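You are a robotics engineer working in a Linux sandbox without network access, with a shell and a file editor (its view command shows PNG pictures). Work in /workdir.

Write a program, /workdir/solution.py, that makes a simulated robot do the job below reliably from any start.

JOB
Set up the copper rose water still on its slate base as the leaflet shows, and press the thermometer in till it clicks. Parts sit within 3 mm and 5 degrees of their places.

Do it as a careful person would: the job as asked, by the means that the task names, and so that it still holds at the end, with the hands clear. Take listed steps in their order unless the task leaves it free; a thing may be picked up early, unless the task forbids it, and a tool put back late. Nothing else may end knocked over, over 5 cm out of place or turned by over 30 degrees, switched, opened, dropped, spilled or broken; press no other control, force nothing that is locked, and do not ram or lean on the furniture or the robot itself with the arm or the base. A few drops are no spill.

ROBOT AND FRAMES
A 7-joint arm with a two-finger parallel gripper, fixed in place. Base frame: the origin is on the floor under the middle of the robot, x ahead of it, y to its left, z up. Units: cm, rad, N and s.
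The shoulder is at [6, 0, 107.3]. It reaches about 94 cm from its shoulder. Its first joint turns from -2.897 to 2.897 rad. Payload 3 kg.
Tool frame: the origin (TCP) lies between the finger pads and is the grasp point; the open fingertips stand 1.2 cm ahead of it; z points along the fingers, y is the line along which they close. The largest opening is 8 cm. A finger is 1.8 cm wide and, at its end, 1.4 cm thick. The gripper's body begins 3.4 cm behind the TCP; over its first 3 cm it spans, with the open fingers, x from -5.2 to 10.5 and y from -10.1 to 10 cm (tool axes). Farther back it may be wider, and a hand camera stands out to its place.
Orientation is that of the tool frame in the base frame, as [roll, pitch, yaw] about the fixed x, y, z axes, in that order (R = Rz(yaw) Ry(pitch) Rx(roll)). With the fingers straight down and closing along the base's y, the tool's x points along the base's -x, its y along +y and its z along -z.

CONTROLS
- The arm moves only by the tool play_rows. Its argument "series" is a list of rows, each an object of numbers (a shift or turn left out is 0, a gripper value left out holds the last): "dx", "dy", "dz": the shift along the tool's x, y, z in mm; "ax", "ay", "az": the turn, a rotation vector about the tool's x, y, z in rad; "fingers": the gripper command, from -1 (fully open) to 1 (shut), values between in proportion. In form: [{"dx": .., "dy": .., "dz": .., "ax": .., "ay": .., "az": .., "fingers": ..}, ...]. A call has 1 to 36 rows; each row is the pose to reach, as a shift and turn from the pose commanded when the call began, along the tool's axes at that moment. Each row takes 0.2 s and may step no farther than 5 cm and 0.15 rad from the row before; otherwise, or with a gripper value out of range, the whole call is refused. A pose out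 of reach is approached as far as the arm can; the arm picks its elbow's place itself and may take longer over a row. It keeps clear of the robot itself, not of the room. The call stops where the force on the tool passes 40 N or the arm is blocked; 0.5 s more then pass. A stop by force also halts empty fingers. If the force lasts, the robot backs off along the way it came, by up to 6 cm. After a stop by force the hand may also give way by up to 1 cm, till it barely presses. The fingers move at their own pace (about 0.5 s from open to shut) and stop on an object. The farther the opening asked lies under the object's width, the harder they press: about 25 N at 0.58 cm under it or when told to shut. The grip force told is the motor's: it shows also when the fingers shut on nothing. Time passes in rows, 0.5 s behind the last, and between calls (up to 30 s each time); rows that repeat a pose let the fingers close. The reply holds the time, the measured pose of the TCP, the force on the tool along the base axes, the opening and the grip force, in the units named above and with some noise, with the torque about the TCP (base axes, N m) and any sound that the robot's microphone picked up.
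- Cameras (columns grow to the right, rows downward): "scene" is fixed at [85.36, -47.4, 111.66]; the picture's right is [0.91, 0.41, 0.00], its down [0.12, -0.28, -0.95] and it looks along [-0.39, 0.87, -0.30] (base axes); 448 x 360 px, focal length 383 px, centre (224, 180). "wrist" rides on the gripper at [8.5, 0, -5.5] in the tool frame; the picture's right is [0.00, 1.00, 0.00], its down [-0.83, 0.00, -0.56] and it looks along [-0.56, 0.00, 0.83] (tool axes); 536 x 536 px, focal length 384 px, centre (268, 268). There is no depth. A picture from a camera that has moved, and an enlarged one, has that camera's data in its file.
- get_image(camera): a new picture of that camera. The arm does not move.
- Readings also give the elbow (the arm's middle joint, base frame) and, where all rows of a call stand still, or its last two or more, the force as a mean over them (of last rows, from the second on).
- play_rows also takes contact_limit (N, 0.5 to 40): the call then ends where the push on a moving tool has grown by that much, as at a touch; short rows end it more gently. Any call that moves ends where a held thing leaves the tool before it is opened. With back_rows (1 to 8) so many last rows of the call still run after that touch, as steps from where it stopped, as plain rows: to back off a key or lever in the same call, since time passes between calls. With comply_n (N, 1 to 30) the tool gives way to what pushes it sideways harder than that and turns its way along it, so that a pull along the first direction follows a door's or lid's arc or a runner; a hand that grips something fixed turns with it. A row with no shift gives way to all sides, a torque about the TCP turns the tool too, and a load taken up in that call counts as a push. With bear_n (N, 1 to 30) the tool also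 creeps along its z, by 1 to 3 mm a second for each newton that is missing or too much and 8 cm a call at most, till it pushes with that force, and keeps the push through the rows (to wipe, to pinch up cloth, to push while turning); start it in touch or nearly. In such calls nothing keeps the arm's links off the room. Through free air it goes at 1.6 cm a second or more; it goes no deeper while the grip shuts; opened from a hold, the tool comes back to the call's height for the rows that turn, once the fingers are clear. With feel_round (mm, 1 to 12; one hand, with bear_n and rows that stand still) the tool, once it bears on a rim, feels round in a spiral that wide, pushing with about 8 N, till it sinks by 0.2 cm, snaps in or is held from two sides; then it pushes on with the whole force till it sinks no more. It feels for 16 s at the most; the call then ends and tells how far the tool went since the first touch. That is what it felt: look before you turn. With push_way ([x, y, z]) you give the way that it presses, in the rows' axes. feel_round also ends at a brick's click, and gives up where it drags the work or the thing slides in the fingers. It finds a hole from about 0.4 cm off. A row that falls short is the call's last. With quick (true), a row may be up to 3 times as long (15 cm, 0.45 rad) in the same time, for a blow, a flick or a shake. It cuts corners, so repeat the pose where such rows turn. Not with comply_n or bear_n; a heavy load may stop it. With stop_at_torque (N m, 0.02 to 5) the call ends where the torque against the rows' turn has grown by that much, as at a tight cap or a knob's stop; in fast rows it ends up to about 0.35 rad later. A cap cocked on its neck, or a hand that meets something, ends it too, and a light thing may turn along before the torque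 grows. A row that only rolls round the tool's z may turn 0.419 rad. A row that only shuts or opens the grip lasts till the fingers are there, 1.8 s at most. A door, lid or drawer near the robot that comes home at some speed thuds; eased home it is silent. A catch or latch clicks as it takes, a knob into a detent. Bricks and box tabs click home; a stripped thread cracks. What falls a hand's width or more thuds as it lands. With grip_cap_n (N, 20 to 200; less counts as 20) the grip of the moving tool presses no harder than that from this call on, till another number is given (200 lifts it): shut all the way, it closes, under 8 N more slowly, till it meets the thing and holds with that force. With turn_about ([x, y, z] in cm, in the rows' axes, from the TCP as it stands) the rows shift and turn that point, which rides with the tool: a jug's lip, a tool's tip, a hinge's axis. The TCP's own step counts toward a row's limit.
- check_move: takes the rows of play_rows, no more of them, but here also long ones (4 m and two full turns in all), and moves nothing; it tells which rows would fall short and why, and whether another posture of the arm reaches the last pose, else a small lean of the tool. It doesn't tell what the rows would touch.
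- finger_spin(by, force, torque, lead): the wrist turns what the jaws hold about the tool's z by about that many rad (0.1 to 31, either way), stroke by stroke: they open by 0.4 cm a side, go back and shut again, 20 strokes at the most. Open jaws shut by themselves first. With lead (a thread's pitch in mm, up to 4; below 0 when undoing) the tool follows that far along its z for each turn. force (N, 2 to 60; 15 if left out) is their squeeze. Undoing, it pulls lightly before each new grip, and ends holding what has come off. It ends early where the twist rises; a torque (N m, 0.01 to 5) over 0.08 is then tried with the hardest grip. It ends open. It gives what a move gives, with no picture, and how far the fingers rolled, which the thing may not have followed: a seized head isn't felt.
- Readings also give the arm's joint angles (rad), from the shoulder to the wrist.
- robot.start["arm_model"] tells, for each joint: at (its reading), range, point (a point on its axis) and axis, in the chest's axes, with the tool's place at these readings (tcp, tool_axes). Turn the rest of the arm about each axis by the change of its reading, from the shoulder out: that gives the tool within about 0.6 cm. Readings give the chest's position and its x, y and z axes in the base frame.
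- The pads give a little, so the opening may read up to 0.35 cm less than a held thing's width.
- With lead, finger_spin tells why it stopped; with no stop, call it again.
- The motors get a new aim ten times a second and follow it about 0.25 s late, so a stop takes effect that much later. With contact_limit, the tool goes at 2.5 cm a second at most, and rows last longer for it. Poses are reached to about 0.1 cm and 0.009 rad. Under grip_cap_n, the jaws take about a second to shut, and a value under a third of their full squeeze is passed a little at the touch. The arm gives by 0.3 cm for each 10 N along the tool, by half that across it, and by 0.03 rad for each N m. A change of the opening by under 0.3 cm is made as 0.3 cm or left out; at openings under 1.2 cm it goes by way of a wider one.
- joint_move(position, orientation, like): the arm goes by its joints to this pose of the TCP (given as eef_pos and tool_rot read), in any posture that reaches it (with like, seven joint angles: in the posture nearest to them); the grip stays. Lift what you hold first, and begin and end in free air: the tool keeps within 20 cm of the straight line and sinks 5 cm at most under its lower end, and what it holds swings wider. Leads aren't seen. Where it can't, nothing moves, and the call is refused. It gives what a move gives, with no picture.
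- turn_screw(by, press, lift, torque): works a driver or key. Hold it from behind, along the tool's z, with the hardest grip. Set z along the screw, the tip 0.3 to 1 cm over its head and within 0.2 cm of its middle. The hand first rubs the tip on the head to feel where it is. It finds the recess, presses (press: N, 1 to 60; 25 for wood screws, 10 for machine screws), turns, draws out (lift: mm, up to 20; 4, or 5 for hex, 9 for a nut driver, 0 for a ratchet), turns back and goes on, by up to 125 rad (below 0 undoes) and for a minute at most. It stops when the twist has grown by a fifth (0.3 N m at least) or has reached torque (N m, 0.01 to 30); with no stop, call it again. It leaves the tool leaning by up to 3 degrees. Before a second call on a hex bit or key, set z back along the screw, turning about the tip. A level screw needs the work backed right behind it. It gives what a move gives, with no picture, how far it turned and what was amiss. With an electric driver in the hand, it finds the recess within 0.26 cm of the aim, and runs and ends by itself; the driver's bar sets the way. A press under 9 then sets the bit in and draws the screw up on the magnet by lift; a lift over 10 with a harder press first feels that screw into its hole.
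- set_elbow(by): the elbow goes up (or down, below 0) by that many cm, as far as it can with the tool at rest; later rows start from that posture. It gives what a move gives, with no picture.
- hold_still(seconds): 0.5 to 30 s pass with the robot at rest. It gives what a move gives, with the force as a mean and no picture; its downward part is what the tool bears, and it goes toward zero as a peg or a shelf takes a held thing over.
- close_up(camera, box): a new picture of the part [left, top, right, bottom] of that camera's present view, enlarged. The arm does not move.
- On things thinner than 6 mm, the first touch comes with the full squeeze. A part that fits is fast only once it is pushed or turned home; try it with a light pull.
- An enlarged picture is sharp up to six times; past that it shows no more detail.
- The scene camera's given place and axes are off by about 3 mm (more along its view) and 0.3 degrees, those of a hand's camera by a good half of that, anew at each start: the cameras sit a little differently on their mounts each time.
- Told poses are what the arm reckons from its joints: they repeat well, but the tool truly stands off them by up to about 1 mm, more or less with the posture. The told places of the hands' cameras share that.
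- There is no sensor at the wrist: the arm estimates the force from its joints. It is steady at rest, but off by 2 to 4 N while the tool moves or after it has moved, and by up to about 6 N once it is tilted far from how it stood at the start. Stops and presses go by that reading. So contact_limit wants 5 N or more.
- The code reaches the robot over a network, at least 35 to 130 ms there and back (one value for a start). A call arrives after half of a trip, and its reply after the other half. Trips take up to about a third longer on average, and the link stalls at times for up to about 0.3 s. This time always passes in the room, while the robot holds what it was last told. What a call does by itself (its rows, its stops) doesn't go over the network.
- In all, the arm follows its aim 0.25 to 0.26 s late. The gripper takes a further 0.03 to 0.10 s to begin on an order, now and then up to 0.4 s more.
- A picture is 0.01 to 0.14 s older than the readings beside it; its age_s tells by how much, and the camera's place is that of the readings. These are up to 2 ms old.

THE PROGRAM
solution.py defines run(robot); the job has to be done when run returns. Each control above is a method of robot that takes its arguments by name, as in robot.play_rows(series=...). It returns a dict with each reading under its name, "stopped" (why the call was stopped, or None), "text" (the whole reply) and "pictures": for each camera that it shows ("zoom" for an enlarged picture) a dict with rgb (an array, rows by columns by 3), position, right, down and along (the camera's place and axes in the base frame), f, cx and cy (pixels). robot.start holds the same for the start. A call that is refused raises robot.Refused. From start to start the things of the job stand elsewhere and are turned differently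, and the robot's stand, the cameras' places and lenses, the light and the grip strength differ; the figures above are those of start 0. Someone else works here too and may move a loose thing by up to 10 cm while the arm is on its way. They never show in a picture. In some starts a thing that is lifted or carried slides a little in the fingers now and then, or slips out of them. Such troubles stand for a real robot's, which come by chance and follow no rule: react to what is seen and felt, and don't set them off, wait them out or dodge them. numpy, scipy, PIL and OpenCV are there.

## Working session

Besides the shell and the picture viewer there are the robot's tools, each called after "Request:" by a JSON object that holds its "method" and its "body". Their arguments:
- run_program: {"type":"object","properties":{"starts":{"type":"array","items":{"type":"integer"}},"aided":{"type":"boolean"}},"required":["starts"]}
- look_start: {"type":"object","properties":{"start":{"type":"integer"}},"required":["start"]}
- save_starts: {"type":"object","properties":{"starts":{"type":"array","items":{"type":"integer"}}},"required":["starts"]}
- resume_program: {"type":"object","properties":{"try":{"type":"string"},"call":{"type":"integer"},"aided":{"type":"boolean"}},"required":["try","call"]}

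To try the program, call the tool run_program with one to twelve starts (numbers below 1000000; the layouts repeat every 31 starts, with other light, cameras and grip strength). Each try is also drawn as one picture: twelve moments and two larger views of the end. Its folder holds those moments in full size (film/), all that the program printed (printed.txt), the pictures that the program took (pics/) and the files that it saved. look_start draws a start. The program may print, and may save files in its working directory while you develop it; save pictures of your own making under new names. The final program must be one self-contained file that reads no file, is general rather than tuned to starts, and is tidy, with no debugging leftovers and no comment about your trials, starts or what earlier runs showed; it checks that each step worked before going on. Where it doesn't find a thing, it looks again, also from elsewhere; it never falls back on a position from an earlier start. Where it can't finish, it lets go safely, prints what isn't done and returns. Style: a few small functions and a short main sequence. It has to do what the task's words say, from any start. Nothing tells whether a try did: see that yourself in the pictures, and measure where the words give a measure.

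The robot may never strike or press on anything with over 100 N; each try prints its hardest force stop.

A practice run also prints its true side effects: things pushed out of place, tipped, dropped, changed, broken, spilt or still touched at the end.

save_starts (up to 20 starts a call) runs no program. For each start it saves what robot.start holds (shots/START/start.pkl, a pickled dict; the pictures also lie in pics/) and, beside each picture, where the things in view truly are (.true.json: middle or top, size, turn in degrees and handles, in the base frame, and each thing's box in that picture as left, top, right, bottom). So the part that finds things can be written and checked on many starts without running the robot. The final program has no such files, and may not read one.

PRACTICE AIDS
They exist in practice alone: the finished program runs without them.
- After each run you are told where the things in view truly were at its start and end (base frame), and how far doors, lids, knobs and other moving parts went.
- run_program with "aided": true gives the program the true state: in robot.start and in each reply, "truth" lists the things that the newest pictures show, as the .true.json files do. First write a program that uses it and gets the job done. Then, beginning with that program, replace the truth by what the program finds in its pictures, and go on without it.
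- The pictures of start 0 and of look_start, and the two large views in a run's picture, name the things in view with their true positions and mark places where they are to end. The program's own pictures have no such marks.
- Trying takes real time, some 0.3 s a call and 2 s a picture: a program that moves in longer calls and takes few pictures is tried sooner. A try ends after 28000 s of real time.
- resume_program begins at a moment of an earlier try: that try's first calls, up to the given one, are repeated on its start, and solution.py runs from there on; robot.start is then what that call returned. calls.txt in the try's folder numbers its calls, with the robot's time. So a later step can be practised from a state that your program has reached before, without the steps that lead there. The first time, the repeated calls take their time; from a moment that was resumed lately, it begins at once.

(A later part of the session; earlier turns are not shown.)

View /workdir/runs/056_start261/film.png

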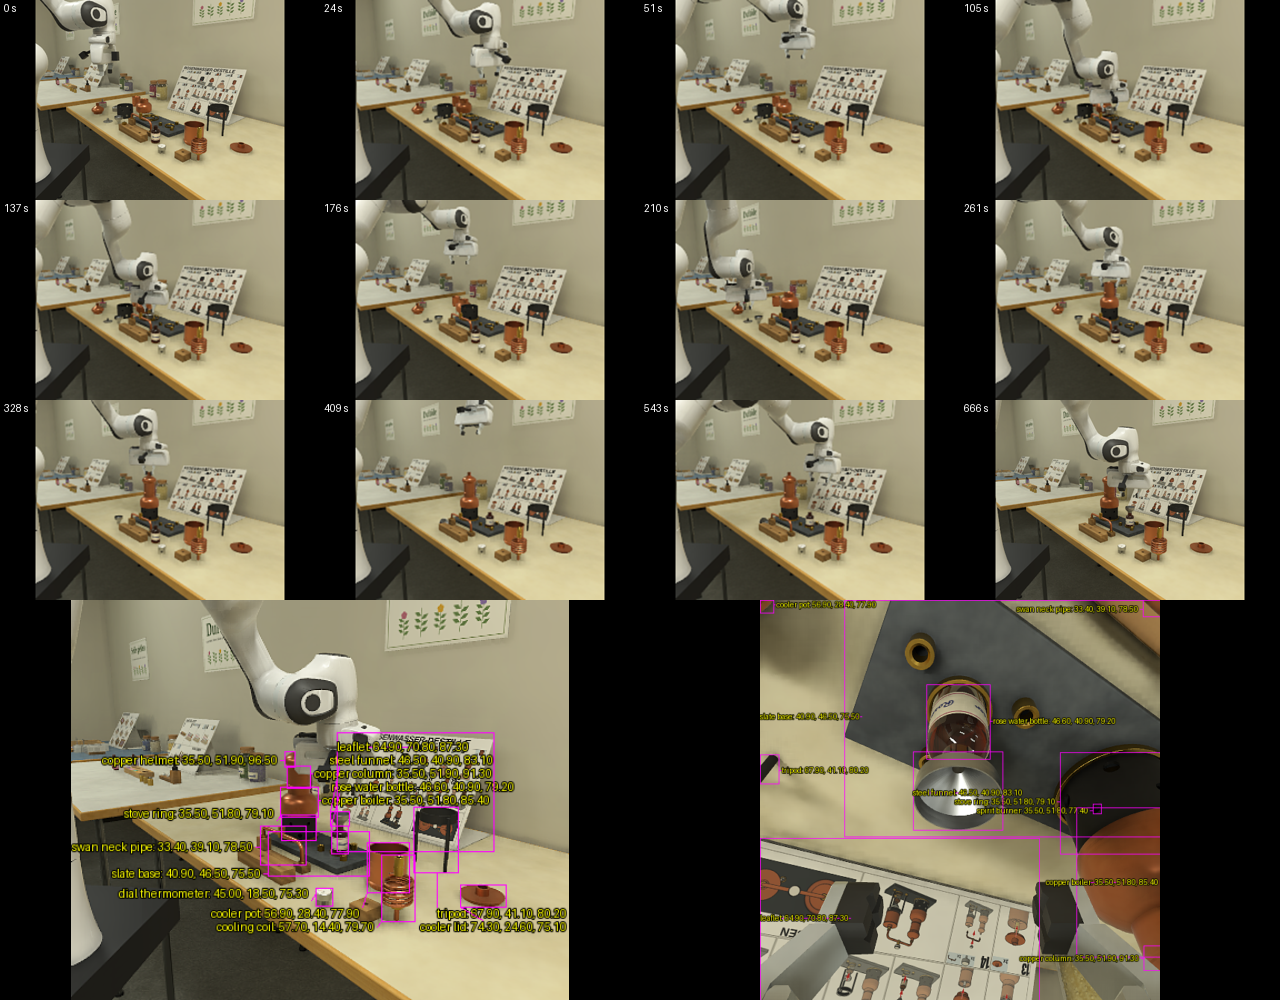

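```bash
cd /workdir && ./build.sh && cat src/10_parts.py src/11_shapes.py src/12_kit.py src/20_vision.py
```

```text
built 1439
"""Sets up the copper rose water still on its slate base and presses the thermometer home.

Every part is described by the outline of its turned surfaces. The hand camera fits these outlines
to its pictures: on the table to find a part, in the fingers to see how it is held, and on the
still to check that it sits. Lengths are in cm, angles in rad, poses are 4 x 4 matrices.
"""
from collections import namedtuple
from contextlib import suppress
from itertools import takewhile

import cv2
import numpy as np
from scipy.linalg import eigh
from scipy.ndimage import maximum_filter1d
from scipy.spatial import ConvexHull, cKDTree
from scipy.spatial.transform import Rotation

# ------------------------------------------------------------------------------------------ poses

UP = np.array([0.0, 0.0, 1.0])
inv = np.linalg.inv


def pose(at=(0, 0, 0), turn=(0, 0, 0)):
    """The pose with this origin and rotation vector."""
    result = np.eye(4)
    result[:3, :3] = Rotation.from_rotvec(turn).as_matrix()
    result[:3, 3] = at
    return result


def apply(frame, points):
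    return np.asarray(points, float) @ frame[:3, :3].T + frame[:3, 3]


def nudged(frame, step):
    """The pose shifted by step[:3] and turned by step[3:], both along its own axes."""
    return frame @ pose(step[:3], step[3:])


def raised(frame, height):
    return pose((0, 0, height)) @ frame


def turned(frame, count, about):
    """The pose, turned in count steps round the vertical through about."""
    return [pose(about, (0, 0, 2 * np.pi * k / count)) @ pose(-about) @ frame for k in range(count)]


def tipped(frame, lean):
    """The pose, tipped up from how it lies (or over, about its x, if it stands) till it leans so much."""
    axis = unit(np.cross(frame[:3, 2], UP)) if lean_of(frame) > 0.05 else frame[:3, 0]
    return pose(turn=axis * (lean_of(frame) - lean)) @ frame


def turn_of(frame):
    return Rotation.from_matrix(frame[:3, :3]).as_rotvec()


def yaw_of(frame):
    return np.arctan2(frame[1, 0], frame[0, 0])


def lean_of(frame):
    return np.arccos(np.clip(frame[2, 2], -1, 1))


def unit(vectors):
    return vectors / (np.linalg.norm(vectors, axis=-1, keepdims=True) + 1e-12)


def grid(*axes):
    return np.stack(np.meshgrid(*axes), -1).reshape(-1, len(axes)).astype(float)


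# ---------------------------------------------------------------------------------------- the kit

Lathe = namedtuple("Lathe", "profile frame drawn")


def lathe(numbers, at=(0, 0, 0), turn=(0, 0, 0), drawn="all"):
    """A turned body. Its profile (r, z, r, z, ...) runs out along the foot, up, and back inside.

    drawn tells which of its edges show in pictures: "all", "sides" or None.
    """
    return Lathe(np.reshape(numbers, (-1, 2)).astype(float), pose(at, turn), drawn)


def thrice(numbers, radius, at=(0, 0, 0)):
    angles = np.radians([90, 210, 330])
    return [lathe(numbers, np.add(at, [radius * np.cos(a), radius * np.sin(a), 0])) for a in angles]


def stroke(start, end):
    """A straight line on the leaflet, which leans back from its foot."""
    a, b = apply(pose((0, 0, 0.5), (1.065, 0, 0)), [[*start, 0], [*end, 0]])
    turn = unit(np.cross([0, 0, 1], b - a)) * np.arccos(unit(b - a)[2])
    return lathe([.01, 0, .01, np.linalg.norm(b - a)], a, turn)


SHAPES = {
    "burner": [lathe([0, 0, 2.3, 0, 2.35, .08, 2.35, 2.25, 2.05, 2.56, .89, 2.56, .89, 3.16, .64, 3.16, .54, 3.05, .54, 2.56, 0, 2.56])],
    "wick": [lathe([0, 0, .44, 0, .44, .57, 1.02, .57, 1.02, 1.6, .34, 1.6, .34, 1.96, .27, 1.96, .27, 2.38, 0, 2.38])],
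    "ring": [lathe([4.11, 0, 4.39, 0, 4.39, 6.57, 4.21, 6.57, 4.11, 6.46, 4.11, 0])],
    "boiler": [lathe([0, 0, 4.0, 0, 4.0, .72, 4.6, .72, 4.79, 1.2, 4.78, 3.55, 4.5, 4.56, 3.6, 5.45, 2.79, 5.79, 2.79, 7.58,
                      2.67, 7.58, 2.54, 7.39, 2.54, 5.79, 2.08, 5.79])],
    "sieve": [lathe([0, 0, 2.45, 0, 2.45, .2, .55, .2, .55, 1.68, .45, 1.78, 0, 1.78])],
    "column": [lathe([2.21, 0, 2.44, 0, 2.44, 1.0, 2.84, 1.0, 2.84, 1.4, 2.74, 1.5, 2.74, 5.7, 2.84, 5.7, 2.84, 6.2, 2.67, 6.2,
                      2.55, 6.07, 2.55, 1.4, 2.21, 1.4, 2.21, 0])],
    "basket": [lathe([0, 0, 2.3, 0, 2.44, .14, 2.44, 3.2, 2.36, 3.2, 2.36, 2.9]),
               lathe([2.35, 3.0, .55, 3.0], drawn=None),
               lathe([.55, 3.3, .55, 5.48, .45, 5.58, 0, 5.58])],
    "helmet": [lathe([0, 0, 2.44, 0, 2.44, 1.0, 2.85, 1.0, 3.35, 1.56, 3.58, 2.2, 3.33, 3.0, 2.52, 3.76, .9, 4.59, .9, 6.18,
                      .65, 6.18, .5, 6.03, .5, 4.1])],
    "bottle": [lathe([0, 0, 1.65, 0, 1.86, .22, 1.86, 1.39]),
               lathe([1.87, 1.39, 1.87, 4.17]),
               lathe([1.86, 4.17, 1.86, 4.66, 1.67, 5.14, 1.35, 5.4, .89, 5.62, .89, 6.77, .6, 6.77, .49, 5.82])],
    "funnel": [lathe([0, 0, .45, 0, .45, 1.49, .95, 1.49, .95, 1.8, 2.1, 3.08, 2.1, 4.08, 2.03, 4.08, 2.03, 3.11, .33, 1.58, .33, 0])],
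    "tripod": [lathe([3.68, 10.32, 4.05, 10.32, 4.05, 12.3, 3.78, 12.3, 3.68, 12.19, 3.68, 10.32]),
               *thrice([0, 0, .39, 0, .39, 11.9, .3, 12.0, 0, 12.0], 4.55)],
    "pot": [lathe([.5, 0, 3.57, 0, 3.57, 1.0, 4.04, 1.0, 4.04, 1.3, 3.85, 1.55, 3.85, 7.3, 4.02, 7.5, 4.02, 7.75, 3.78, 7.75,
                   3.67, 7.63, 3.67, .5, 1.0, .5, 1.0, 1.2, .75, 1.2, .5, .9, .5, 0])],
    "coil": [lathe([0, 0, .33, 0, .45, .12, .45, 2.41, 1.04, 2.41, 1.04, 2.8, 0, 2.8]),
             lathe([0, 8.21, .79, 8.21, .79, 11.38, .69, 11.38, .51, 11.2, .51, 10.0]),
             lathe([2.25, 3.25, 2.6, 3.65, 2.6, 6.95, 2.25, 7.35, 1.93, 6.95, 1.93, 3.65, 2.25, 3.25], drawn=None),
             lathe([2.61, 3.65, 2.61, 6.85], drawn="sides")],
    "lid": [lathe([.89, 0, 3.55, 0, 3.55, .58, 3.99, .58, 3.99, .76, 1.25, .76, 1.25, 2.18, .89, 2.18, .89, 0])],
    "pipe": [lathe([0, 2.08, .43, 2.08, .43, 3.2, .84, 3.2, .84, 3.67, .47, 3.67], (-7.75, 0, 0)),
             lathe([.47, 3.67, .47, 4.7], (-7.75, 0, 0), drawn="sides"),
             lathe([0, 0, .43, 0, .43, 1.16, .84, 1.16, .84, 1.61, .47, 1.61], (7.75, 0, 0)),
             lathe([.47, 1.61, .47, 4.7], (7.75, 0, 0), drawn="sides"),
             lathe([.47, -6.6, .47, 6.6], (0, 0, 5.76), (0, np.pi / 2, 0), "sides"),
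             lathe([0, 5.18, .78, 5.18, .78, 6.4]),
             lathe([.78, 6.4, .78, 7.65, .51, 7.65, .4, 7.51, .4, 6.4])],
    "thermometer": [lathe([0, 0, .32, 0, .32, 1.09, .7, 1.09, .7, 1.47, 1.5, 1.47, 1.5, 2.55, 1.36, 2.68, 0, 2.68])],
}
SLATE = [lathe([4.9, 0, 4.9, .6, 4.62, .6, 4.5, .48, 4.5, 0], (-7.75, 0, 0)),
         lathe([2.8, 0, 2.8, .5, 2.57, .5, 2.45, .38, 2.45, 0], (-7.75, 0, 0)),
         lathe([2.3, 0, 2.3, .6, 2.07, .6, 1.95, .48, 1.95, 0], (7.75, 0, 0)),
         *thrice([.85, 0, .85, 1.2, .61, 1.2, .46, 1.05, .46, 0], 4.55, (7.75, 0, 0))]
LEAFLET = [*(stroke((x0, y), (x1, y)) for x0, x1, y in ((-21, 21, 0), (7.4, 19.6, 1.4), (7.4, 19.6, 7))),
           *(stroke((x, y0), (x, y1)) for x, y0, y1 in ((-21, 0, 18), (21, 0, 18), (7.4, 1.4, 7), (19.6, 1.4, 7)))]

def middle_of(shape):
    return np.mean([apply(body.frame, [0, 0, body.profile[:, 1].mean()]) for body in shape], 0)


def skin(shape):
    """Points on the whole surface of a shape."""
    points = []
    for body in shape:
        for a, b in zip(body.profile, body.profile[1:]):
            for r, z in np.linspace(a, b, int(np.linalg.norm(b - a) / 0.3) + 2):
                angle = np.linspace(0, 2 * np.pi, int(20 * r) + 1, endpoint=False)
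                points.append(apply(body.frame, np.c_[r * np.cos(angle), r * np.sin(angle), z + 0 * angle]))
    return np.vstack(points)


def boxes(*limits):
    """Points that fill these boxes (x from, x to, y from, y to, z from, z to)."""
    return np.vstack([grid(*[np.linspace(a, b, int((b - a) / 0.6) + 2) for a, b in np.reshape(box, (3, 2))]) for box in limits])


TABLE, SLATE_TOP, TOWER, PIPE_BAR = 74.0, 75.8, 7.75, 5.76
PIPE_LEG = grid([TOWER], [0], np.arange(2.3, 5.2, 0.7))
PIPE_LINE = np.vstack([PIPE_LEG * [-1, 1, 1], grid(np.linspace(-7, 7, 16), [0], [PIPE_BAR]), PIPE_LEG[::-1]])
SKINS = {name: skin(shape) for name, shape in SHAPES.items()}
SKINS["slate"] = np.vstack([skin(SLATE), boxes([-14.6, 14.2, -6.5, 6.5, -1.8, 0],      # the slate itself
                                               [-7, 11, -18.5, -14.5, -1.8, 1.2],      # the rack
                                               [27.6, 31.8, -16.1, -11.9, -1.8, 0.7],  # the block
                                               [-9.4, 8.9, -11.9, -9.1, -1.8, -1],     # the pipe's cradle
                                               [-9.4, -6.6, -11.9, -9.1, -1, 2.1],
                                               [6.1, 8.9, -11.9, -9.1, -1, 0],
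                                               [-61, -37, 34, 34.5, -1.8, 11],         # the jars
                                               [-61, -37, 34, 42, -1.8, -1.5])])
SKINS["leaflet"] = np.vstack([apply(pose(turn=(1.065, 0, 0)), boxes([-21.5, 21.5, 0, 31, 0, 0.3])), boxes([-21.5, 21.5, 0, 20, 0, 0.3])])

# Where a part may wait in a holder, in the slate's frame.
HOLDERS = {"wick": (-4.8, -16.5, .6), "funnel": (.7, -16.5, -.3), "coil": (7.7, -16.5, -1.2),
           "thermometer": (29.7, -14, .1), "pipe": (-.27, -10.47, -1.2)}

# A place to hold a part: the height of the pads' middle, the width there, the radius if it is a wall
# that is pinched, how much wider the fingers stand as they come and go, and the axis of what is held.
Hold = namedtuple("Hold", "height width wall slack axis", defaults=(0, 1.3, pose()))

# The parts in the leaflet's order: what each goes on, how far its foot is above the foot of that, how
# deep it goes in, and where to hold it. Further holds serve for turning it over.
Part = namedtuple("Part", "title on rise depth holds")
KIT = {
    "burner": Part("spirit burner", "slate", 0, 0.6, [Hold(1.8, 4.7), Hold(0.8, 4.7)]),
    "wick": Part("wick holder", "burner", 2.6, 0.6, [Hold(1.7, 2.05), Hold(1.0, 2.05)]),
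    "ring": Part("stove ring", "slate", 0, 5.1, [Hold(5.6, 0.4, 4.22), Hold(1.0, 0.4, 4.22)]),
    "boiler": Part("boiler", "ring", 5.82, 0.7, [Hold(6.85, 5.55)]),
    "sieve": Part("sieve plate", "boiler", 5.78, 1.8, [Hold(1.4, 1.1, slack=0.6), Hold(0.1, 4.9)]),
    "column": Part("column", "boiler", 6.58, 1.4, [Hold(4.9, 5.7), Hold(2.0, 5.7)]),
    "basket": Part("petal basket", "column", 1.4, 4.8, [Hold(5.1, 1.1, slack=0.6), Hold(1.6, 4.9)]),
    "helmet": Part("helmet", "column", 5.2, 1.8, [Hold(5.7, 1.8), Hold(0.0, 4.9)]),
    "bottle": Part("bottle", "slate", 0, 1.2, [Hold(6.8, 1.75), Hold(4.0, 3.7), Hold(1.5, 3.7)]),
    "funnel": Part("funnel", "bottle", 5.3, 1.5, [Hold(3.6, 4.2), Hold(3.0, 4.2)]),
    "tripod": Part("tripod", "slate", 0, 9.4, [Hold(11.4, 0.45, 3.83), *(Hold(8.5, 0.78, axis=leg.frame) for leg in SHAPES["tripod"][1:])]),
    "pot": Part("cooler pot", "tripod", 11.4, 0.9, [Hold(6.5, 0.45, 3.78), Hold(0.0, 7.15, slack=0.85)]),
    "coil": Part("cooling coil", "pot", -0.96, 8.75, [Hold(10.2, 1.6), Hold(5.3, 5.2)]),
    "lid": Part("cooler lid", "coil", 8.15, 3.2, [Hold(2.0, 2.5), Hold(-0.4, 7.1, slack=0.9)]),
    "pipe": Part("swan neck pipe", "coil", 10.16, 1.2,
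                 [Hold(7.45, 1.56), *(Hold(along, 0.94, slack=0.8, axis=SHAPES["pipe"][4].frame) for along in (-2.3, 2.3, -5.3, 5.3)),
                  Hold(3.3, 0.94, axis=pose((TOWER, 0, 0))), Hold(3.4, 1.68, axis=pose((-TOWER, 0, 0)))]),
    "thermometer": Part("thermometer", "pipe", 6.6, 1.1, [Hold(1.95, 3.0), Hold(1.5, 3.0)]),
}
LEFT = ("burner", "wick", "ring", "boiler", "sieve", "column", "basket", "helmet")
TURNS = {"tripod": 3, "pipe": 1}        # the parts that are not round, and how many ways round they fit
TOP_HEAVY = ("sieve", "helmet", "lid")  # laid quite on their sides, these would fall over onto their tops


def rests(name):
    """The turns (rotation vectors) with which a part can lie on a level top, upright first."""
    if name == "tripod":
        return [(lean, 0, 0) for lean in (0, 1.44, np.pi)]
    if name == "ring":      # it looks the same either way up
        return [(0, lean, 0) for lean in (0, np.pi / 2)]
    hull = ConvexHull(np.vstack([body.profile * [side, 1] for body in SHAPES[name] for side in (1, -1)]))
    lengths = np.linalg.norm(np.diff(hull.points[hull.simplices], axis=1)[:, 0], axis=1)
    leans = np.arccos(-hull.equations[lengths > 0.15 * np.ptp(hull.points, axis=0).max(), 1])
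    return [(0, lean, 0) for lean in np.unique([0, *leans.round(2)])]


def resting(name, frame, spot):
    """A part turned as in frame, with its middle over spot and its lowest point level with it."""
    points = apply(frame, SKINS[name])
    return pose(spot - [*apply(frame, middle_of(SHAPES[name]))[:2], points[:, 2].min()]) @ frame

# ----------------------------------------------------------------------------------------- seeing


class Picture:
    """A picture of the hand camera, with the tool's pose and opening at that moment."""

    def __init__(self, data, tool, opening, mount):
        self.told = np.eye(4)
        self.told[:3] = np.column_stack([data[k] for k in ("right", "down", "along", "position")])
        self.camera = self.told @ mount
        self.tool, self.opening = tool, opening
        self.focal, self.centre = data["f"], np.array([data["cx"], data["cy"]]) - 0.5
        self.rgb = cv2.GaussianBlur(np.float32(data["rgb"]), (0, 0), 0.8)
        self.maps = {}

    def pixels(self, points):
        local = (points - self.camera[:3, 3]) @ self.camera[:3, :3]
        return self.centre + self.focal * local[..., :2] / np.maximum(local[..., 2:], 1.0)

    def covers(self, pixels, border=4):
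        return np.all((pixels > border) & (pixels < np.array(self.rgb.shape[1::-1]) - border), -1)

    def scale(self, point):
        """Pixels per cm at this point."""
        return self.focal / max((point - self.camera[:3, 3]) @ self.camera[:3, 2], 1.0)

    def edges(self, blur=0):
        """Per pixel, the edge's doubled direction as a vector, of length near 1 on a clear edge."""
        if not self.maps:
            gx, gy = (cv2.Sobel(self.rgb, -1, *d, scale=1 / 8) for d in ((1, 0), (0, 1)))
            xx, yy, xy = (gx * gx).sum(2), (gy * gy).sum(2), (gx * gy).sum(2)
            floor = (0.6 + 0.012 * self.rgb.mean(2)) ** 2 + 0.4 * cv2.GaussianBlur(xx + yy, (0, 0), 2.5)
            self.maps[0] = np.dstack([xx - yy, 2 * xy]) / (xx + yy + floor)[..., None]
        if blur not in self.maps:
            self.maps[blur] = cv2.GaussianBlur(self.maps[0], (0, 0), blur)
        return self.maps[blur]

    def thin_copper(self):
        """Per pixel, how much redder it is than what lies a finger's width to its sides."""
        redness = np.log((self.rgb[..., 0] + 10) / (self.rgb[..., 1] + 10))
        return np.sqrt(cv2.morphologyEx(cv2.GaussianBlur(redness, (0, 0), 2.5), cv2.MORPH_TOPHAT, np.ones((27, 27))))

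    def forget(self, points):
        """Takes the edges at these points out of the picture."""
        self.maps = {0: self.edges() * self.clear_of(points, 5)[..., None]}

    def clear_of(self, points, width):
        """A mask of the pixels outside squares of this width round the points."""
        clear, pixels = np.ones(self.rgb.shape[:2], np.float32), self.pixels(points)
        clear[tuple(np.int32(pixels[self.covers(pixels, 1)] + 0.5).T[::-1])] = 0
        return cv2.erode(clear, np.ones((int(width) | 1,) * 2))


def sample(image, pixels):
    return cv2.remap(image, np.float32(pixels), None, cv2.INTER_LINEAR)


def lathe_edges(body, eye):
    """Points, tangents and outward normals of a lathe's creases and silhouette, as seen from eye."""
    eye = apply(inv(body.frame), eye)
    r, z = body.profile.T
    slope = unit(np.diff(body.profile, axis=0))
    nr, nz = slope[:, 1], -slope[:, 0]
    away, towards = np.hypot(*eye[:2]) + 1e-9, np.arctan2(eye[1], eye[0])
    lead = nz * (eye[2] - z[:-1]) - nr * r[:-1]
    rows = []
    for k in np.flatnonzero((r > 0) & (body.drawn == "all")):
        angle = np.linspace(0, 2 * np.pi, int(16 + 10 * r[k]), endpoint=False) + k
        before, after = max(k - 1, 0), min(k, len(slope) - 1)
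        if before != after and slope[before] @ slope[after] > 0.79:
            facing = [nr[j] * away * np.cos(angle - towards) + lead[j] > 0 for j in (before, after)]
            angle = angle[facing[0] != facing[1]]
        normal = unit(np.array([nr[before] + nr[after], nz[before] + nz[after]]))
        rows += [(a, r[k], z[k], 0, 1, 0, *normal) for a in angle]
    for k in np.flatnonzero(np.abs(lead) < np.abs(nr) * away):
        spread = np.arccos(-lead[k] / (nr[k] * away))
        count = int(np.hypot(r[k + 1] - r[k], z[k + 1] - z[k]) / 0.3)
        for share in (np.arange(count) + 0.5) / max(count, 1):
            place = body.profile[k] + share * (body.profile[k + 1] - body.profile[k])
            rows += [(towards + s * spread, *place, slope[k, 0], 0, slope[k, 1], nr[k], nz[k]) for s in (-1, 1)]
    angle, r, z, out, around, up, nr, nz = np.reshape(rows, (-1, 8)).T
    c, s = np.cos(angle), np.sin(angle)
    turn = body.frame[:3, :3].T
    return (apply(body.frame, np.c_[r * c, r * s, z]), np.c_[out * c - around * s, out * s + around * c, up] @ turn,
            np.c_[nr * c, nr * s, nz] @ turn)


def behind_lathe(body, points, eye):
    """Which of the points this lathe hides from eye."""
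    points, eye = apply(inv(body.frame), points), apply(inv(body.frame), eye)
    ray = eye - points
    rise = np.where(np.abs(ray[:, 2:]) < 1e-4, 1e-4, ray[:, 2:])
    (r, z), (dr, dz) = body.profile[:-1].T, np.diff(body.profile, axis=0).T
    first, more = (z - points[:, 2:]) / rise, dz / rise
    x, y = points[:, :1] + first * ray[:, :1], points[:, 1:2] + first * ray[:, 1:2]
    dx, dy = more * ray[:, :1], more * ray[:, 1:2]
    a, b, c = dx * dx + dy * dy - dr * dr + 1e-12, x * dx + y * dy - r * dr, x * x + y * y - r * r
    square = b * b - a * c
    share = (np.multiply.outer([-1, 1], np.sqrt(np.abs(square))) - b) / a
    way = first + share * more
    return ((square > 0) & (share >= 0) & (share <= 1) & (way > 0) & (way < 1)).any((0, 2))


FINGER_BOXES = np.array([[[-1.0, 0.0, -0.7], [1.0, 1.5, 1.3]], [[-1.1, 0.7, -1.5], [1.1, 2.1, -0.5]],
                         [[-1.2, 1.1, -3.5], [1.2, 2.8, -1.3]]])


def behind_fingers(picture, points):
    """Which of the points (base frame) the fingers hide."""
    points, eye = apply(inv(picture.tool), points), apply(inv(picture.tool), picture.camera[:3, 3])
    hidden = np.zeros(len(points), bool)
    for side in ([1, 1, 1], [1, -1, 1]):
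        for box in (FINGER_BOXES + [0, picture.opening / 2 - 0.05, 0]) * side:
            way = (box[:, None] - points) / (eye - points + 1e-9)
            hidden |= np.maximum(way.min(0).max(1), 0) < way.max(0).min(1)
    return hidden


def in_view(picture, points):
    return picture.covers(picture.pixels(points)) & ~behind_fingers(picture, points)


def outline(picture, shape, frame, others=(), cropped=True):
    """The edge points (own frame) of a shape at this pose that the picture shows, and their normals there.

    others are (shape, pose) pairs that may stand in the way.
    """
    eye = apply(inv(frame), picture.camera[:3, 3])
    points, tangents, normals = map(np.vstack, zip(*[lathe_edges(b, eye) for b in shape if b.drawn]))
    lifted = apply(frame, points + 0.03 * normals)
    shown = in_view(picture, lifted) | (not cropped)
    for bodies, place in ((shape, frame), *others):
        local, eye = apply(inv(place), lifted), apply(inv(place), picture.camera[:3, 3])
        for body in bodies:
            shown[shown] = ~behind_lathe(body, local[shown], eye)
    points, tangents = points[shown], tangents[shown]
    along = unit(picture.pixels(apply(frame, points + 0.01 * tangents)) - picture.pixels(apply(frame, points)))
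    return points, along[:, ::-1] * [1, -1]


def share_shown(pictures, shape, frame, others):
    return np.mean([len(outline(picture, shape, frame, others)[0]) / len(outline(picture, shape, frame, cropped=False)[0])
                    for picture in pictures])


def agreement(picture, frame, points, normals, steps, blur=0):
    """For each nudge of the pose and each point of the outline, how well it lies on an edge (-1 to 1)."""
    if not len(points):
        return np.zeros((len(steps), 0))
    turned = points @ Rotation.from_rotvec(steps[:, 3:]).as_matrix().transpose(0, 2, 1) if steps[:, 3:].any() else points
    found = sample(picture.edges(blur), picture.pixels(apply(frame, turned + steps[:, None, :3])))
    nx, ny = normals.T
    return found[..., 0] * np.float32(nx * nx - ny * ny) + found[..., 1] * np.float32(2 * nx * ny)


def misfit(picture, frame, points, normals, reach):
    """For each outline point: the way to the nearest edge (px), its weight, and its change per cm of shift."""
    places = apply(frame, points)
    pixels = picture.pixels(places)
    offsets = np.arange(-2 * reach - 2, 2 * reach + 2.1) / 2
    strip = sample(picture.rgb, pixels[:, None] + offsets[:, None] * normals[:, None])
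    strength = np.linalg.norm(strip[:, 2:] - strip[:, :-2], axis=2)
    left, middle, right = strength[:, :-2], strength[:, 1:-1], strength[:, 2:]
    merit = ((middle > left) & (middle >= right)) * np.sqrt(middle) * np.exp(-(offsets[2:-2] / reach) ** 2)
    best = np.arange(len(points)), merit.argmax(1)
    left, middle, right = left[best], middle[best], right[best]
    way = offsets[2:-2][best[1]] + 0.25 * (left - right) / np.minimum(left + right - 2 * middle, -1e-6)
    floor = 1.2 + 0.02 * strip.mean((1, 2))
    weight = (merit[best] > 0) * middle ** 4 / (middle ** 4 + floor ** 4)
    change = np.stack([((picture.pixels(places + 0.01 * e) - pixels) * normals).sum(1) / 0.01 for e in np.eye(3)], 1)
    return np.clip(way, -reach, reach), weight / (1 + (3 * way / reach) ** 2), change


def leverage(frame, places, change):
    """The change of each misfit with a nudge of frame that carries these places (base frame) along."""
    return np.c_[change @ frame[:3, :3], np.cross(places - frame[:3, 3], change) @ frame[:3, :3]]


def score_of(pictures, outlines, frame):
    """How well the outlines lie on edges. A match that holds in one direction only, as along a straight edge, counts little."""
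    rows = [(agreement(picture, frame, points, normals, np.zeros((1, 6)))[0], normals @ picture.camera[:3, :2].T)
            for picture, (points, normals) in zip(pictures, outlines)]
    matches, ways = map(np.concatenate, zip(*rows))
    mean = matches.sum() / max(len(matches), 30)
    weakest = eigh((ways.T * matches) @ ways + 3 * mean * np.eye(3), ways.T @ ways + 3 * np.eye(3))[0][0]
    return min(mean, 2 * weakest)


def refine(pictures, shape, frame, spread, others=()):
    """The pose that fits best near frame, and its score. spread is the play of each of the six nudges."""
    total = np.zeros(6)
    for reach in (4, 3, 2, 2):
        normal, pull = np.eye(6), -total
        outlines = [outline(picture, shape, frame, others) for picture in pictures]
        for picture, (points, normals) in zip(pictures, outlines):
            if len(points):
                way, weight, change = misfit(picture, frame, points, normals, reach)
                rows = leverage(frame, apply(frame, points), change) * spread
                normal, pull = normal + 0.3 * (rows.T * weight) @ rows, pull + 0.3 * (rows.T * weight) @ way
        step = np.linalg.solve(normal, pull)
        frame, total = nudged(frame, step * spread), total + step
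    return frame, score_of(pictures, outlines, frame)


def fit(pictures, shape, frame, spread, others=(), starts=3):
    """Searches within +-spread (six nudges) of frame. Returns the best pose and its score."""
    spread, random = np.array(spread, float), np.random.default_rng(0)
    outlines = [outline(picture, shape, frame, others) for picture in pictures]
    outlines = [(p[::len(p) // 200 + 1], n[::len(p) // 200 + 1]) for p, n in outlines]
    scale = max(picture.scale(frame[:3, 3]) for picture in pictures)
    size = max(np.linalg.norm(apply(b.frame, np.insert(b.profile, 1, 0, 1)), axis=1).max() for b in shape)
    pixels = scale * np.array([1, 1, 1, size, size, size])
    steps, width = random.uniform(-1, 1, (3000, 6)) * spread, spread
    for _ in range(4):
        cell = np.prod(np.maximum(2 * width * pixels / 3, 1)) / 3000
        grain = 3 * max(cell, 1) ** (1 / max(np.sum(width * pixels > 1.5), 1))
        blur = 0 if grain < 3.5 else int(grain / 2 + 0.5)
        scores = sum(agreement(picture, frame, p, n, steps, blur).sum(1) for picture, (p, n) in zip(pictures, outlines))
        leaders = []
        while len(leaders) < (starts if blur == 0 else 12) and scores.max() > -np.inf:
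            leaders.append(steps[scores.argmax()])
            scores[np.abs((steps - leaders[-1]) * pixels).max(1) < grain] = -np.inf
        if blur == 0:
            break
        width = np.minimum(spread, 1.2 * grain / pixels)
        steps = np.clip(np.repeat(leaders, 400, 0) + random.uniform(-1, 1, (400 * len(leaders), 6)) * width, -spread, spread)
    return best_of(refine(pictures, shape, nudged(frame, step), spread, others) for step in leaders[:starts])


def search(pictures, shape, frames, shifts, spread=(.3, .3, .03, .01, .01, .05), room=None, others=(), blur=1.3):
    """The best fit (pose, score) of a shape among these shifts of any of the frames.

    room tells for points how far they are from where the shape's middle can't be.
    """
    middle, peaks = middle_of(shape), []
    for frame in frames:
        kept = shifts[room(apply(frame, middle) + shifts) > 0.8] if room else shifts
        steps, total, count = np.c_[kept @ frame[:3, :3], 0 * kept], np.zeros(len(kept)), np.zeros(len(kept))
        for picture in pictures:
            seen = in_view(picture, apply(frame, middle) + kept)
            if seen.any():
                points, normals = outline(picture, shape, frame, cropped=False)
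                chosen = np.random.default_rng(0).permutation(len(points))[:70]
                total[seen] += agreement(picture, frame, points[chosen], normals[chosen], steps[seen], blur).mean(1)
                count += seen
        if count.any():
            merit = total / (count + 0.5)
            peaks.append((merit.max(), nudged(frame, steps[merit.argmax()])))
    peaks = sorted(peaks, key=lambda peak: -peak[0])[:8 + len(peaks) // 100]
    return best_of(refine(pictures, shape, frame, np.array(spread), others) for _, frame in peaks)


def level(reach, rises=(0,)):
    """Shifts to search: sideways by up to reach, at each of the rises."""
    return grid(*[np.linspace(-reach, reach, int(reach / 0.18) + 2)] * 2, rises)


def best_of(results):
    return max(results, key=lambda result: result[1], default=(None, 0))


def calibrate(pictures, shape, frame):
    """Pictures of one upright shape from several sides tell its pose and how the camera sits on its mount."""
    spread, normal, pull = np.array([1, 1, .02, 0, 0, .05, .2, .2, .2, .004, .004, .004]), np.eye(12), np.zeros(12)
    for picture in pictures:
        seen, _ = fit([picture], shape, frame, [.7, .7, .5, .005, .005, .015], starts=6)
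        points, normals = outline(picture, shape, seen)
        way, weight, change = misfit(picture, seen, points, normals, 2)
        places = apply(frame, points)
        way += ((picture.pixels(apply(seen, points)) - picture.pixels(places)) * normals).sum(1)
        rows = np.c_[leverage(frame, places, change), -leverage(picture.camera, places, change)] * spread
        normal, pull = normal + 0.1 * (rows.T * weight) @ rows, pull + 0.1 * (rows.T * weight) @ way
    step = np.linalg.solve(normal, pull) * spread
    return nudged(frame, step[:6]), nudged(np.eye(4), step[6:])
```

```bash
cd /workdir && cat src/30_arm.py src/40_bench.py
```

```text
# ---------------------------------------------------------------------------------------- the arm

SHOULDER = np.array([6.0, 0.0, 107.3])
UPPER_ARM, FOREARM, FOREARM_KINK, WRIST_BACK, WRIST_ASIDE = 32.66, 39.28, 0.212, 20.7, 8.8
CAMERA = pose((8.5, 0, -5.5), (0, -0.5978, 0)) @ pose(turn=(0, 0, np.pi / 2))


def tool_pose(at, heading, tilt=0.0):
    """Fingers down, the camera looking along heading; tilt swings the fingertips that way."""
    return pose(at, (0, 0, heading)) @ pose(turn=(0, np.pi - tilt, 0))


def bearing(point):
    return np.arctan2(point[1] - SHOULDER[1], point[0] - SHOULDER[0])


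def polar(tool):
    """The tool's bearing, distance and height, its roll against that bearing, and the turn left over."""
    heading, side = np.arctan2(-tool[0, 1], tool[1, 1]), bearing(tool[:3, 3])
    roll = (heading - side + 2.36) % (2 * np.pi) - 2.36
    rest = turn_of(inv(tool_pose((0, 0, 0), heading)) @ tool)
    return np.r_[side, np.hypot(*(tool[:2, 3] - SHOULDER[:2])), tool[2, 3], roll, rest]


def from_polar(numbers):
    side, distance, height, roll = numbers[:4]
    at = (SHOULDER[0] + distance * np.cos(side), SHOULDER[1] + distance * np.sin(side), height)
    return tool_pose(at, side + roll) @ pose(turn=numbers[4:])


def between(start, end, stride=3.5, turn=0.12):
    """Poses from start to end that swing round the shoulder and roll the way the wrist allows."""
    a, b = polar(start), polar(end)
    gap = np.abs(b - a)
    length = np.linalg.norm([gap[0] * max(a[1], b[1]), gap[1], gap[2]])
    angle = np.hypot(b[0] + b[3] - a[0] - a[3], np.linalg.norm(gap[4:]))
    count = int(max(length / stride, angle / turn)) + 1
    return [from_polar(a + (b - a) * k / count) for k in range(1, count + 1)]


def arm_balls(tool):
    """Balls (x, y, z, radius) round the wrist and forearm with the elbow up; None if out of reach."""
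    ahead = tool[:3, 2]
    flange = tool[:3, 3] - WRIST_BACK * ahead
    last_joint = np.linspace(-3.4, 1.8, 131)[:, None]
    axle = np.cos(last_joint) * tool[:3, 1] + np.sin(last_joint) * tool[:3, 0]
    outward = np.sin(last_joint) * tool[:3, 1] - np.cos(last_joint) * tool[:3, 0]
    wrist = flange - WRIST_ASIDE * outward
    span, line = np.linalg.norm(wrist - SHOULDER, axis=1, keepdims=True), unit(wrist - SHOULDER)
    under = unit(line * line[:, 2:] - UP)
    dip = FOREARM_KINK + np.arccos(np.clip((FOREARM ** 2 + span ** 2 - UPPER_ARM ** 2) / (2 * FOREARM * span), -1, 1))
    forearm = np.cos(dip) * line + np.sin(dip) * under
    skew, twist = np.abs((axle * forearm).sum(1)), (axle * np.cross(line, under)).sum(1)
    k = np.argmin(skew - 0.1 * twist)
    bend = np.arctan2(forearm[k] @ outward[k], forearm[k] @ ahead)
    if not (22 < span[k] < 71.6 and bend > -0.35 and skew[k] < 0.04 and twist[k] > 0.3):
        return None
    wrist, axle, forearm = wrist[k], axle[k], forearm[k]
    centres = [flange + 7 * ahead, flange, wrist, wrist + 7.5 * axle, wrist - 10 * forearm + 8 * axle,
               wrist - 20 * forearm + 4 * axle, wrist - 29 * forearm]
    return np.c_[centres, [5.5, 5.5, 5.5, 5.5, 4.5, 6, 6.5]]


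HAND_BALLS = np.vstack([grid([-1.2, 0, 1.2], np.linspace(-9.2, 9.2, 15), [-4.4], [1.4]),
                        grid([-1.6, 1.6], np.linspace(-9.0, 9.0, 9), [-7, -10, -12], [1.9]),
                        grid([-4.2], [-0.8, 0.8], [-5.2, -7.2], [1.5]),
                        [[9.1, 0, -6.6, 2.5], [6.5, 0, -8, 1.2], [4.5, 0, -9, 1.2]]])
FINGER_BALLS = np.vstack([grid([-0.55, 0, 0.55], [0.35, 1.05], [0.85, 0.3, -0.3], [0.4]),
                          grid([-0.6, 0, 0.6], [1.35], [-1.2], [0.55]),
                          grid([-0.55, 0.55], [1.9], [-2.0, -2.9], [0.8])])


def hand_balls(opening):
    finger = FINGER_BALLS + [0, opening / 2, 0, 0]
    return np.vstack([HAND_BALLS, finger, finger * [1, -1, 1, 1]])


def carried(frame, balls):
    return np.c_[apply(frame, balls[:, :3]), balls[:, 3]]


class Trouble(Exception):
    """A step did not work out."""


class Hand:
    """The robot's moves and pictures, in terms of poses."""

    def __init__(self, robot):
        self.robot, self.mount = robot, np.eye(4)
        self.held, self.grip = None, None       # the part in the fingers, and how it is held
        self.clicked = set()                    # the parts that were heard to click home
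        self.note(robot.start)

    def note(self, reply, sent=None):
        """Takes in the readings. Rows count from the arm's aim, which lies near the pose sent if that was reached."""
        self.tool = self.aim = pose(reply["eef_pos"], Rotation.from_euler("xyz", reply["tool_rot"]).as_rotvec())
        self.opening, self.reply = reply["grip_width"], reply
        if any(sound in reply.get("text", "").partition("heard:")[2] for sound in ("snap", "click")):
            self.clicked.add(self.held)
        if sent is not None and not reply["stopped"] and "out of reach" not in reply["text"]:
            lag = inv(self.tool) @ sent
            if np.abs(lag[:3, 3]).max() < 0.2 and np.abs(turn_of(lag)).max() < 0.02:
                self.aim = self.tool @ pose(0.7 * lag[:3, 3], 0.7 * turn_of(lag))

    def empty(self):
        return self.opening < 0.08 or "left the tool" in self.reply["text"]

    def follow(self, poses, opening=None, **options):
        """Goes through the poses. Returns whether nothing stopped it."""
        while poses:
            steps = list(takewhile(lambda step: np.linalg.norm(turn_of(step)) < 2.6, inv(self.aim) @ np.array(poses[:36])))
            rows = [dict(zip(("dx", "dy", "dz", "ax", "ay", "az"), map(float, [*(10 * s[:3, 3]), *turn_of(s)]))) for s in steps]
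            if opening is not None:
                rows = [dict(row, fingers=float(np.clip(1 - opening / 4, -1, 1))) for row in rows]
            self.note(self.robot.play_rows(series=rows, **options), poses[len(rows) - 1])
            if self.held and self.empty():
                raise Trouble("it slipped out of the fingers")
            if self.reply["stopped"] or "leant on" in self.reply["text"]:
                return False
            poses = [] if "out of reach" in self.reply["text"] else poses[len(rows):]
        return True

    def go(self, goal, stride=3.5, **options):
        return self.follow(between(self.aim, goal, stride) + [goal], **options)

    def set_jaws(self, opening, **options):
        self.follow([self.aim], opening, **options)

    def raise_elbow(self):
        """On long ways the elbow sinks to one side, where it might meet things."""
        if abs(self.reply["joint angles"][2]) > 0.4:
            self.note(self.robot.set_elbow(by=30))

    def mind_wrist(self, goal, gaps):
        """Rolling can leave the wrist swung aside from its place in arm_balls. If it might so meet things at goal, it goes back."""
        joints, balls = np.array(self.reply["joint angles"]), arm_balls(goal)[2:]
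        x, y, _ = apply(inv(goal), balls[0, :3])
        swing = (np.arctan2(-y, x) - joints[6] + np.pi) % (2 * np.pi) - np.pi
        if WRIST_ASIDE * abs(swing) > max(gaps(balls).min(), 1):
            change = np.array([bearing(balls[0]) - joints[0], 0, -joints[2], 0, joints[2] - swing, 0, swing])
            place = dict(position=list(self.reply["eef_pos"]), orientation=list(self.reply["tool_rot"]))
            for like in np.linspace(joints, joints + change, int(np.abs(change).max() / 0.4) + 2)[1:]:
                with suppress(self.robot.Refused):
                    self.note(self.robot.joint_move(like=like.tolist(), **place))

    def look(self, around=None):
        """A picture at rest, enlarged to the points around if they are given."""
        if around is None:
            data = self.robot.get_image(camera="wrist")["pictures"]["wrist"]
        else:
            lens = self.robot.start["pictures"]["wrist"]
            local, size = apply(inv(self.tool @ CAMERA), around), lens["rgb"].shape[0]
            pixels = np.clip(lens["f"] * local[:, :2] / np.maximum(local[:, 2:], 1) + size / 2, 0, size)
            width = int(np.clip(np.ptp(pixels, axis=0).max(), size / 3, size))
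            corner = np.clip((pixels.min(0) + pixels.max(0) - width) / 2, 0, size - width).astype(int).tolist()
            box = corner + [corner[0] + width, corner[1] + width]
            data = self.robot.close_up(camera="wrist", box=box)["pictures"]["zoom"]
        return Picture(data, self.tool, self.opening, self.mount)


# ---------------------------------------------------------------------------- finding a way round


class Bench:
    """The poses of the things on the table, and the names of the parts that are in place."""

    def __init__(self):
        self.poses, self.done, self.leaflet_shifted = {}, [], False
        self.blocked = []       # the poses that the hand did not get to, because it met something

    def missing(self):
        return [name for name in KIT if name not in self.poses]

    def loose(self, spot, radius):
        """The parts round spot that are not yet in place, the nearest first."""
        away = {name: np.hypot(*(place[:2, 3] - spot[:2])) for name, place in self.poses.items() if name in KIT and name not in self.done}
        return sorted((name for name in away if away[name] < radius), key=away.get)

    def near(self, frame, but):
        """The (shape, pose) pairs that may hide a thing at frame."""
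        return [(SHAPES[name], place) for name, place in self.poses.items()
                if name in SHAPES and name != but and np.hypot(*(place - frame)[:2, 3]) < 14]

    def mishaps(self, tool):
        """How often the hand was blocked short of about this pose."""
        return sum(np.all(np.abs(tool - other) < [0.3, 0.3, 0.3, 1.5]) for other in self.blocked)

    def gauge(self, *but, table=TABLE):
        """A function that tells how far balls are from the table and from the things on it."""
        skins = [apply(place, SKINS[name]) for name, place in self.poses.items() if name not in but]
        tree = cKDTree(np.vstack(skins + [np.zeros((1, 3))]))
        return lambda balls: np.minimum(tree.query(balls[:, :3], distance_upper_bound=10)[0], balls[:, 2] - table) - balls[:, 3]


def robot_balls(tool, hand):
    """The balls of the arm and of the hand (given in the tool's frame); None if the pose is out of reach."""
    arm = arm_balls(tool)
    return None if arm is None else np.vstack([carried(tool, hand), arm])


def clearance(tool, opening, gaps):
    balls = robot_balls(tool, hand_balls(opening))
    return -np.inf if balls is None else gaps(balls).min()


def within_reach(tool):
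    """The pose, drawn in toward the shoulder or out from it as far as the arm needs."""
    far = np.linalg.norm(apply(tool, [0, 0, -WRIST_BACK]) - SHOULDER) > 50
    tries = (from_polar(polar(tool) + np.eye(7)[1] * (-step if far else step)) for step in np.arange(0, 25, 0.5))
    return next((near for near in tries if arm_balls(near) is not None), tool)


def route(start, goal, balls, gaps, margin=2.0):
    """Poses that go up from start, over whatever is in the way, and slowly down to goal."""
    line, heights = [start] + between(start, goal), []
    for tool in line:
        for _ in range(25):
            swept = robot_balls(within_reach(tool), balls)
            if gaps(carried(tool, balls) if swept is None else swept).min() > margin:
                break
            tool = raised(tool, 1.5)
        heights.append(tool[2, 3])
    heights = maximum_filter1d(heights, 3, mode="nearest")
    heights = np.minimum(np.maximum.accumulate(heights), np.maximum.accumulate(heights[::-1])[::-1])
    corners = [raised(tool, height - tool[2, 3]) for tool, height in zip(line, heights)]
    corners = [start, *(within_reach(tool) for a, b in zip([start] + corners, corners + [goal]) for tool in between(a, b, 4.0, 0.14))]
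    return [tool for a, b in zip(corners, corners[1:] + [goal]) for tool in between(a, b, 1.4 if b[2, 3] < a[2, 3] - 1 else 4.2, 0.145)]


def travel(hand, bench, goal, opening=None):
    """Takes the hand, and the part that it holds, to goal."""
    balls = hand_balls(max(hand.opening, opening or 0))
    if hand.held:
        balls = np.vstack([balls, np.insert(apply(hand.grip.part, SKINS[hand.held][::13]), 3, 0.3, 1)])
    for _ in range(3):
        if not hand.follow(route(hand.aim, goal, balls, bench.gauge(hand.held)), opening):
            raise Trouble("the arm met something on its way")
        if np.abs(hand.tool - goal).max() < 0.5:
            return
    raise Trouble("the arm did not get where it was sent")


def viewpoint(bench, target, distance, roll, tilt):
    """A free pose from which the camera looks at target, as nearly with this roll and tilt as the arm allows."""
    gaps = bench.gauge()
    ways = grid(np.arange(0, 25, 4), np.arange(-0.75, 0.65, 0.15), [1, 0.6, 0.3, 0])
    for farther, leaning, share in ways[np.argsort(ways[:, 0] / 4 + 6 * np.abs(ways[:, 1] - tilt) - 8 * ways[:, 2])]:
        tool = tool_pose((0, 0, 0), bearing(target) + share * roll, leaning)
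        tool[:3, 3] = target - apply(tool @ CAMERA, (distance + farther) * np.array([0, -0.12, 1]))
        if clearance(tool, 8, gaps) > 3:
            return tool
    raise Trouble("there is no place to look from")


def look_at(hand, bench, target, distance=40, roll=0.0, tilt=-0.45):
    travel(hand, bench, viewpoint(bench, target, distance, roll, tilt), opening=8)
    hand.raise_elbow()
    return hand.look()
```

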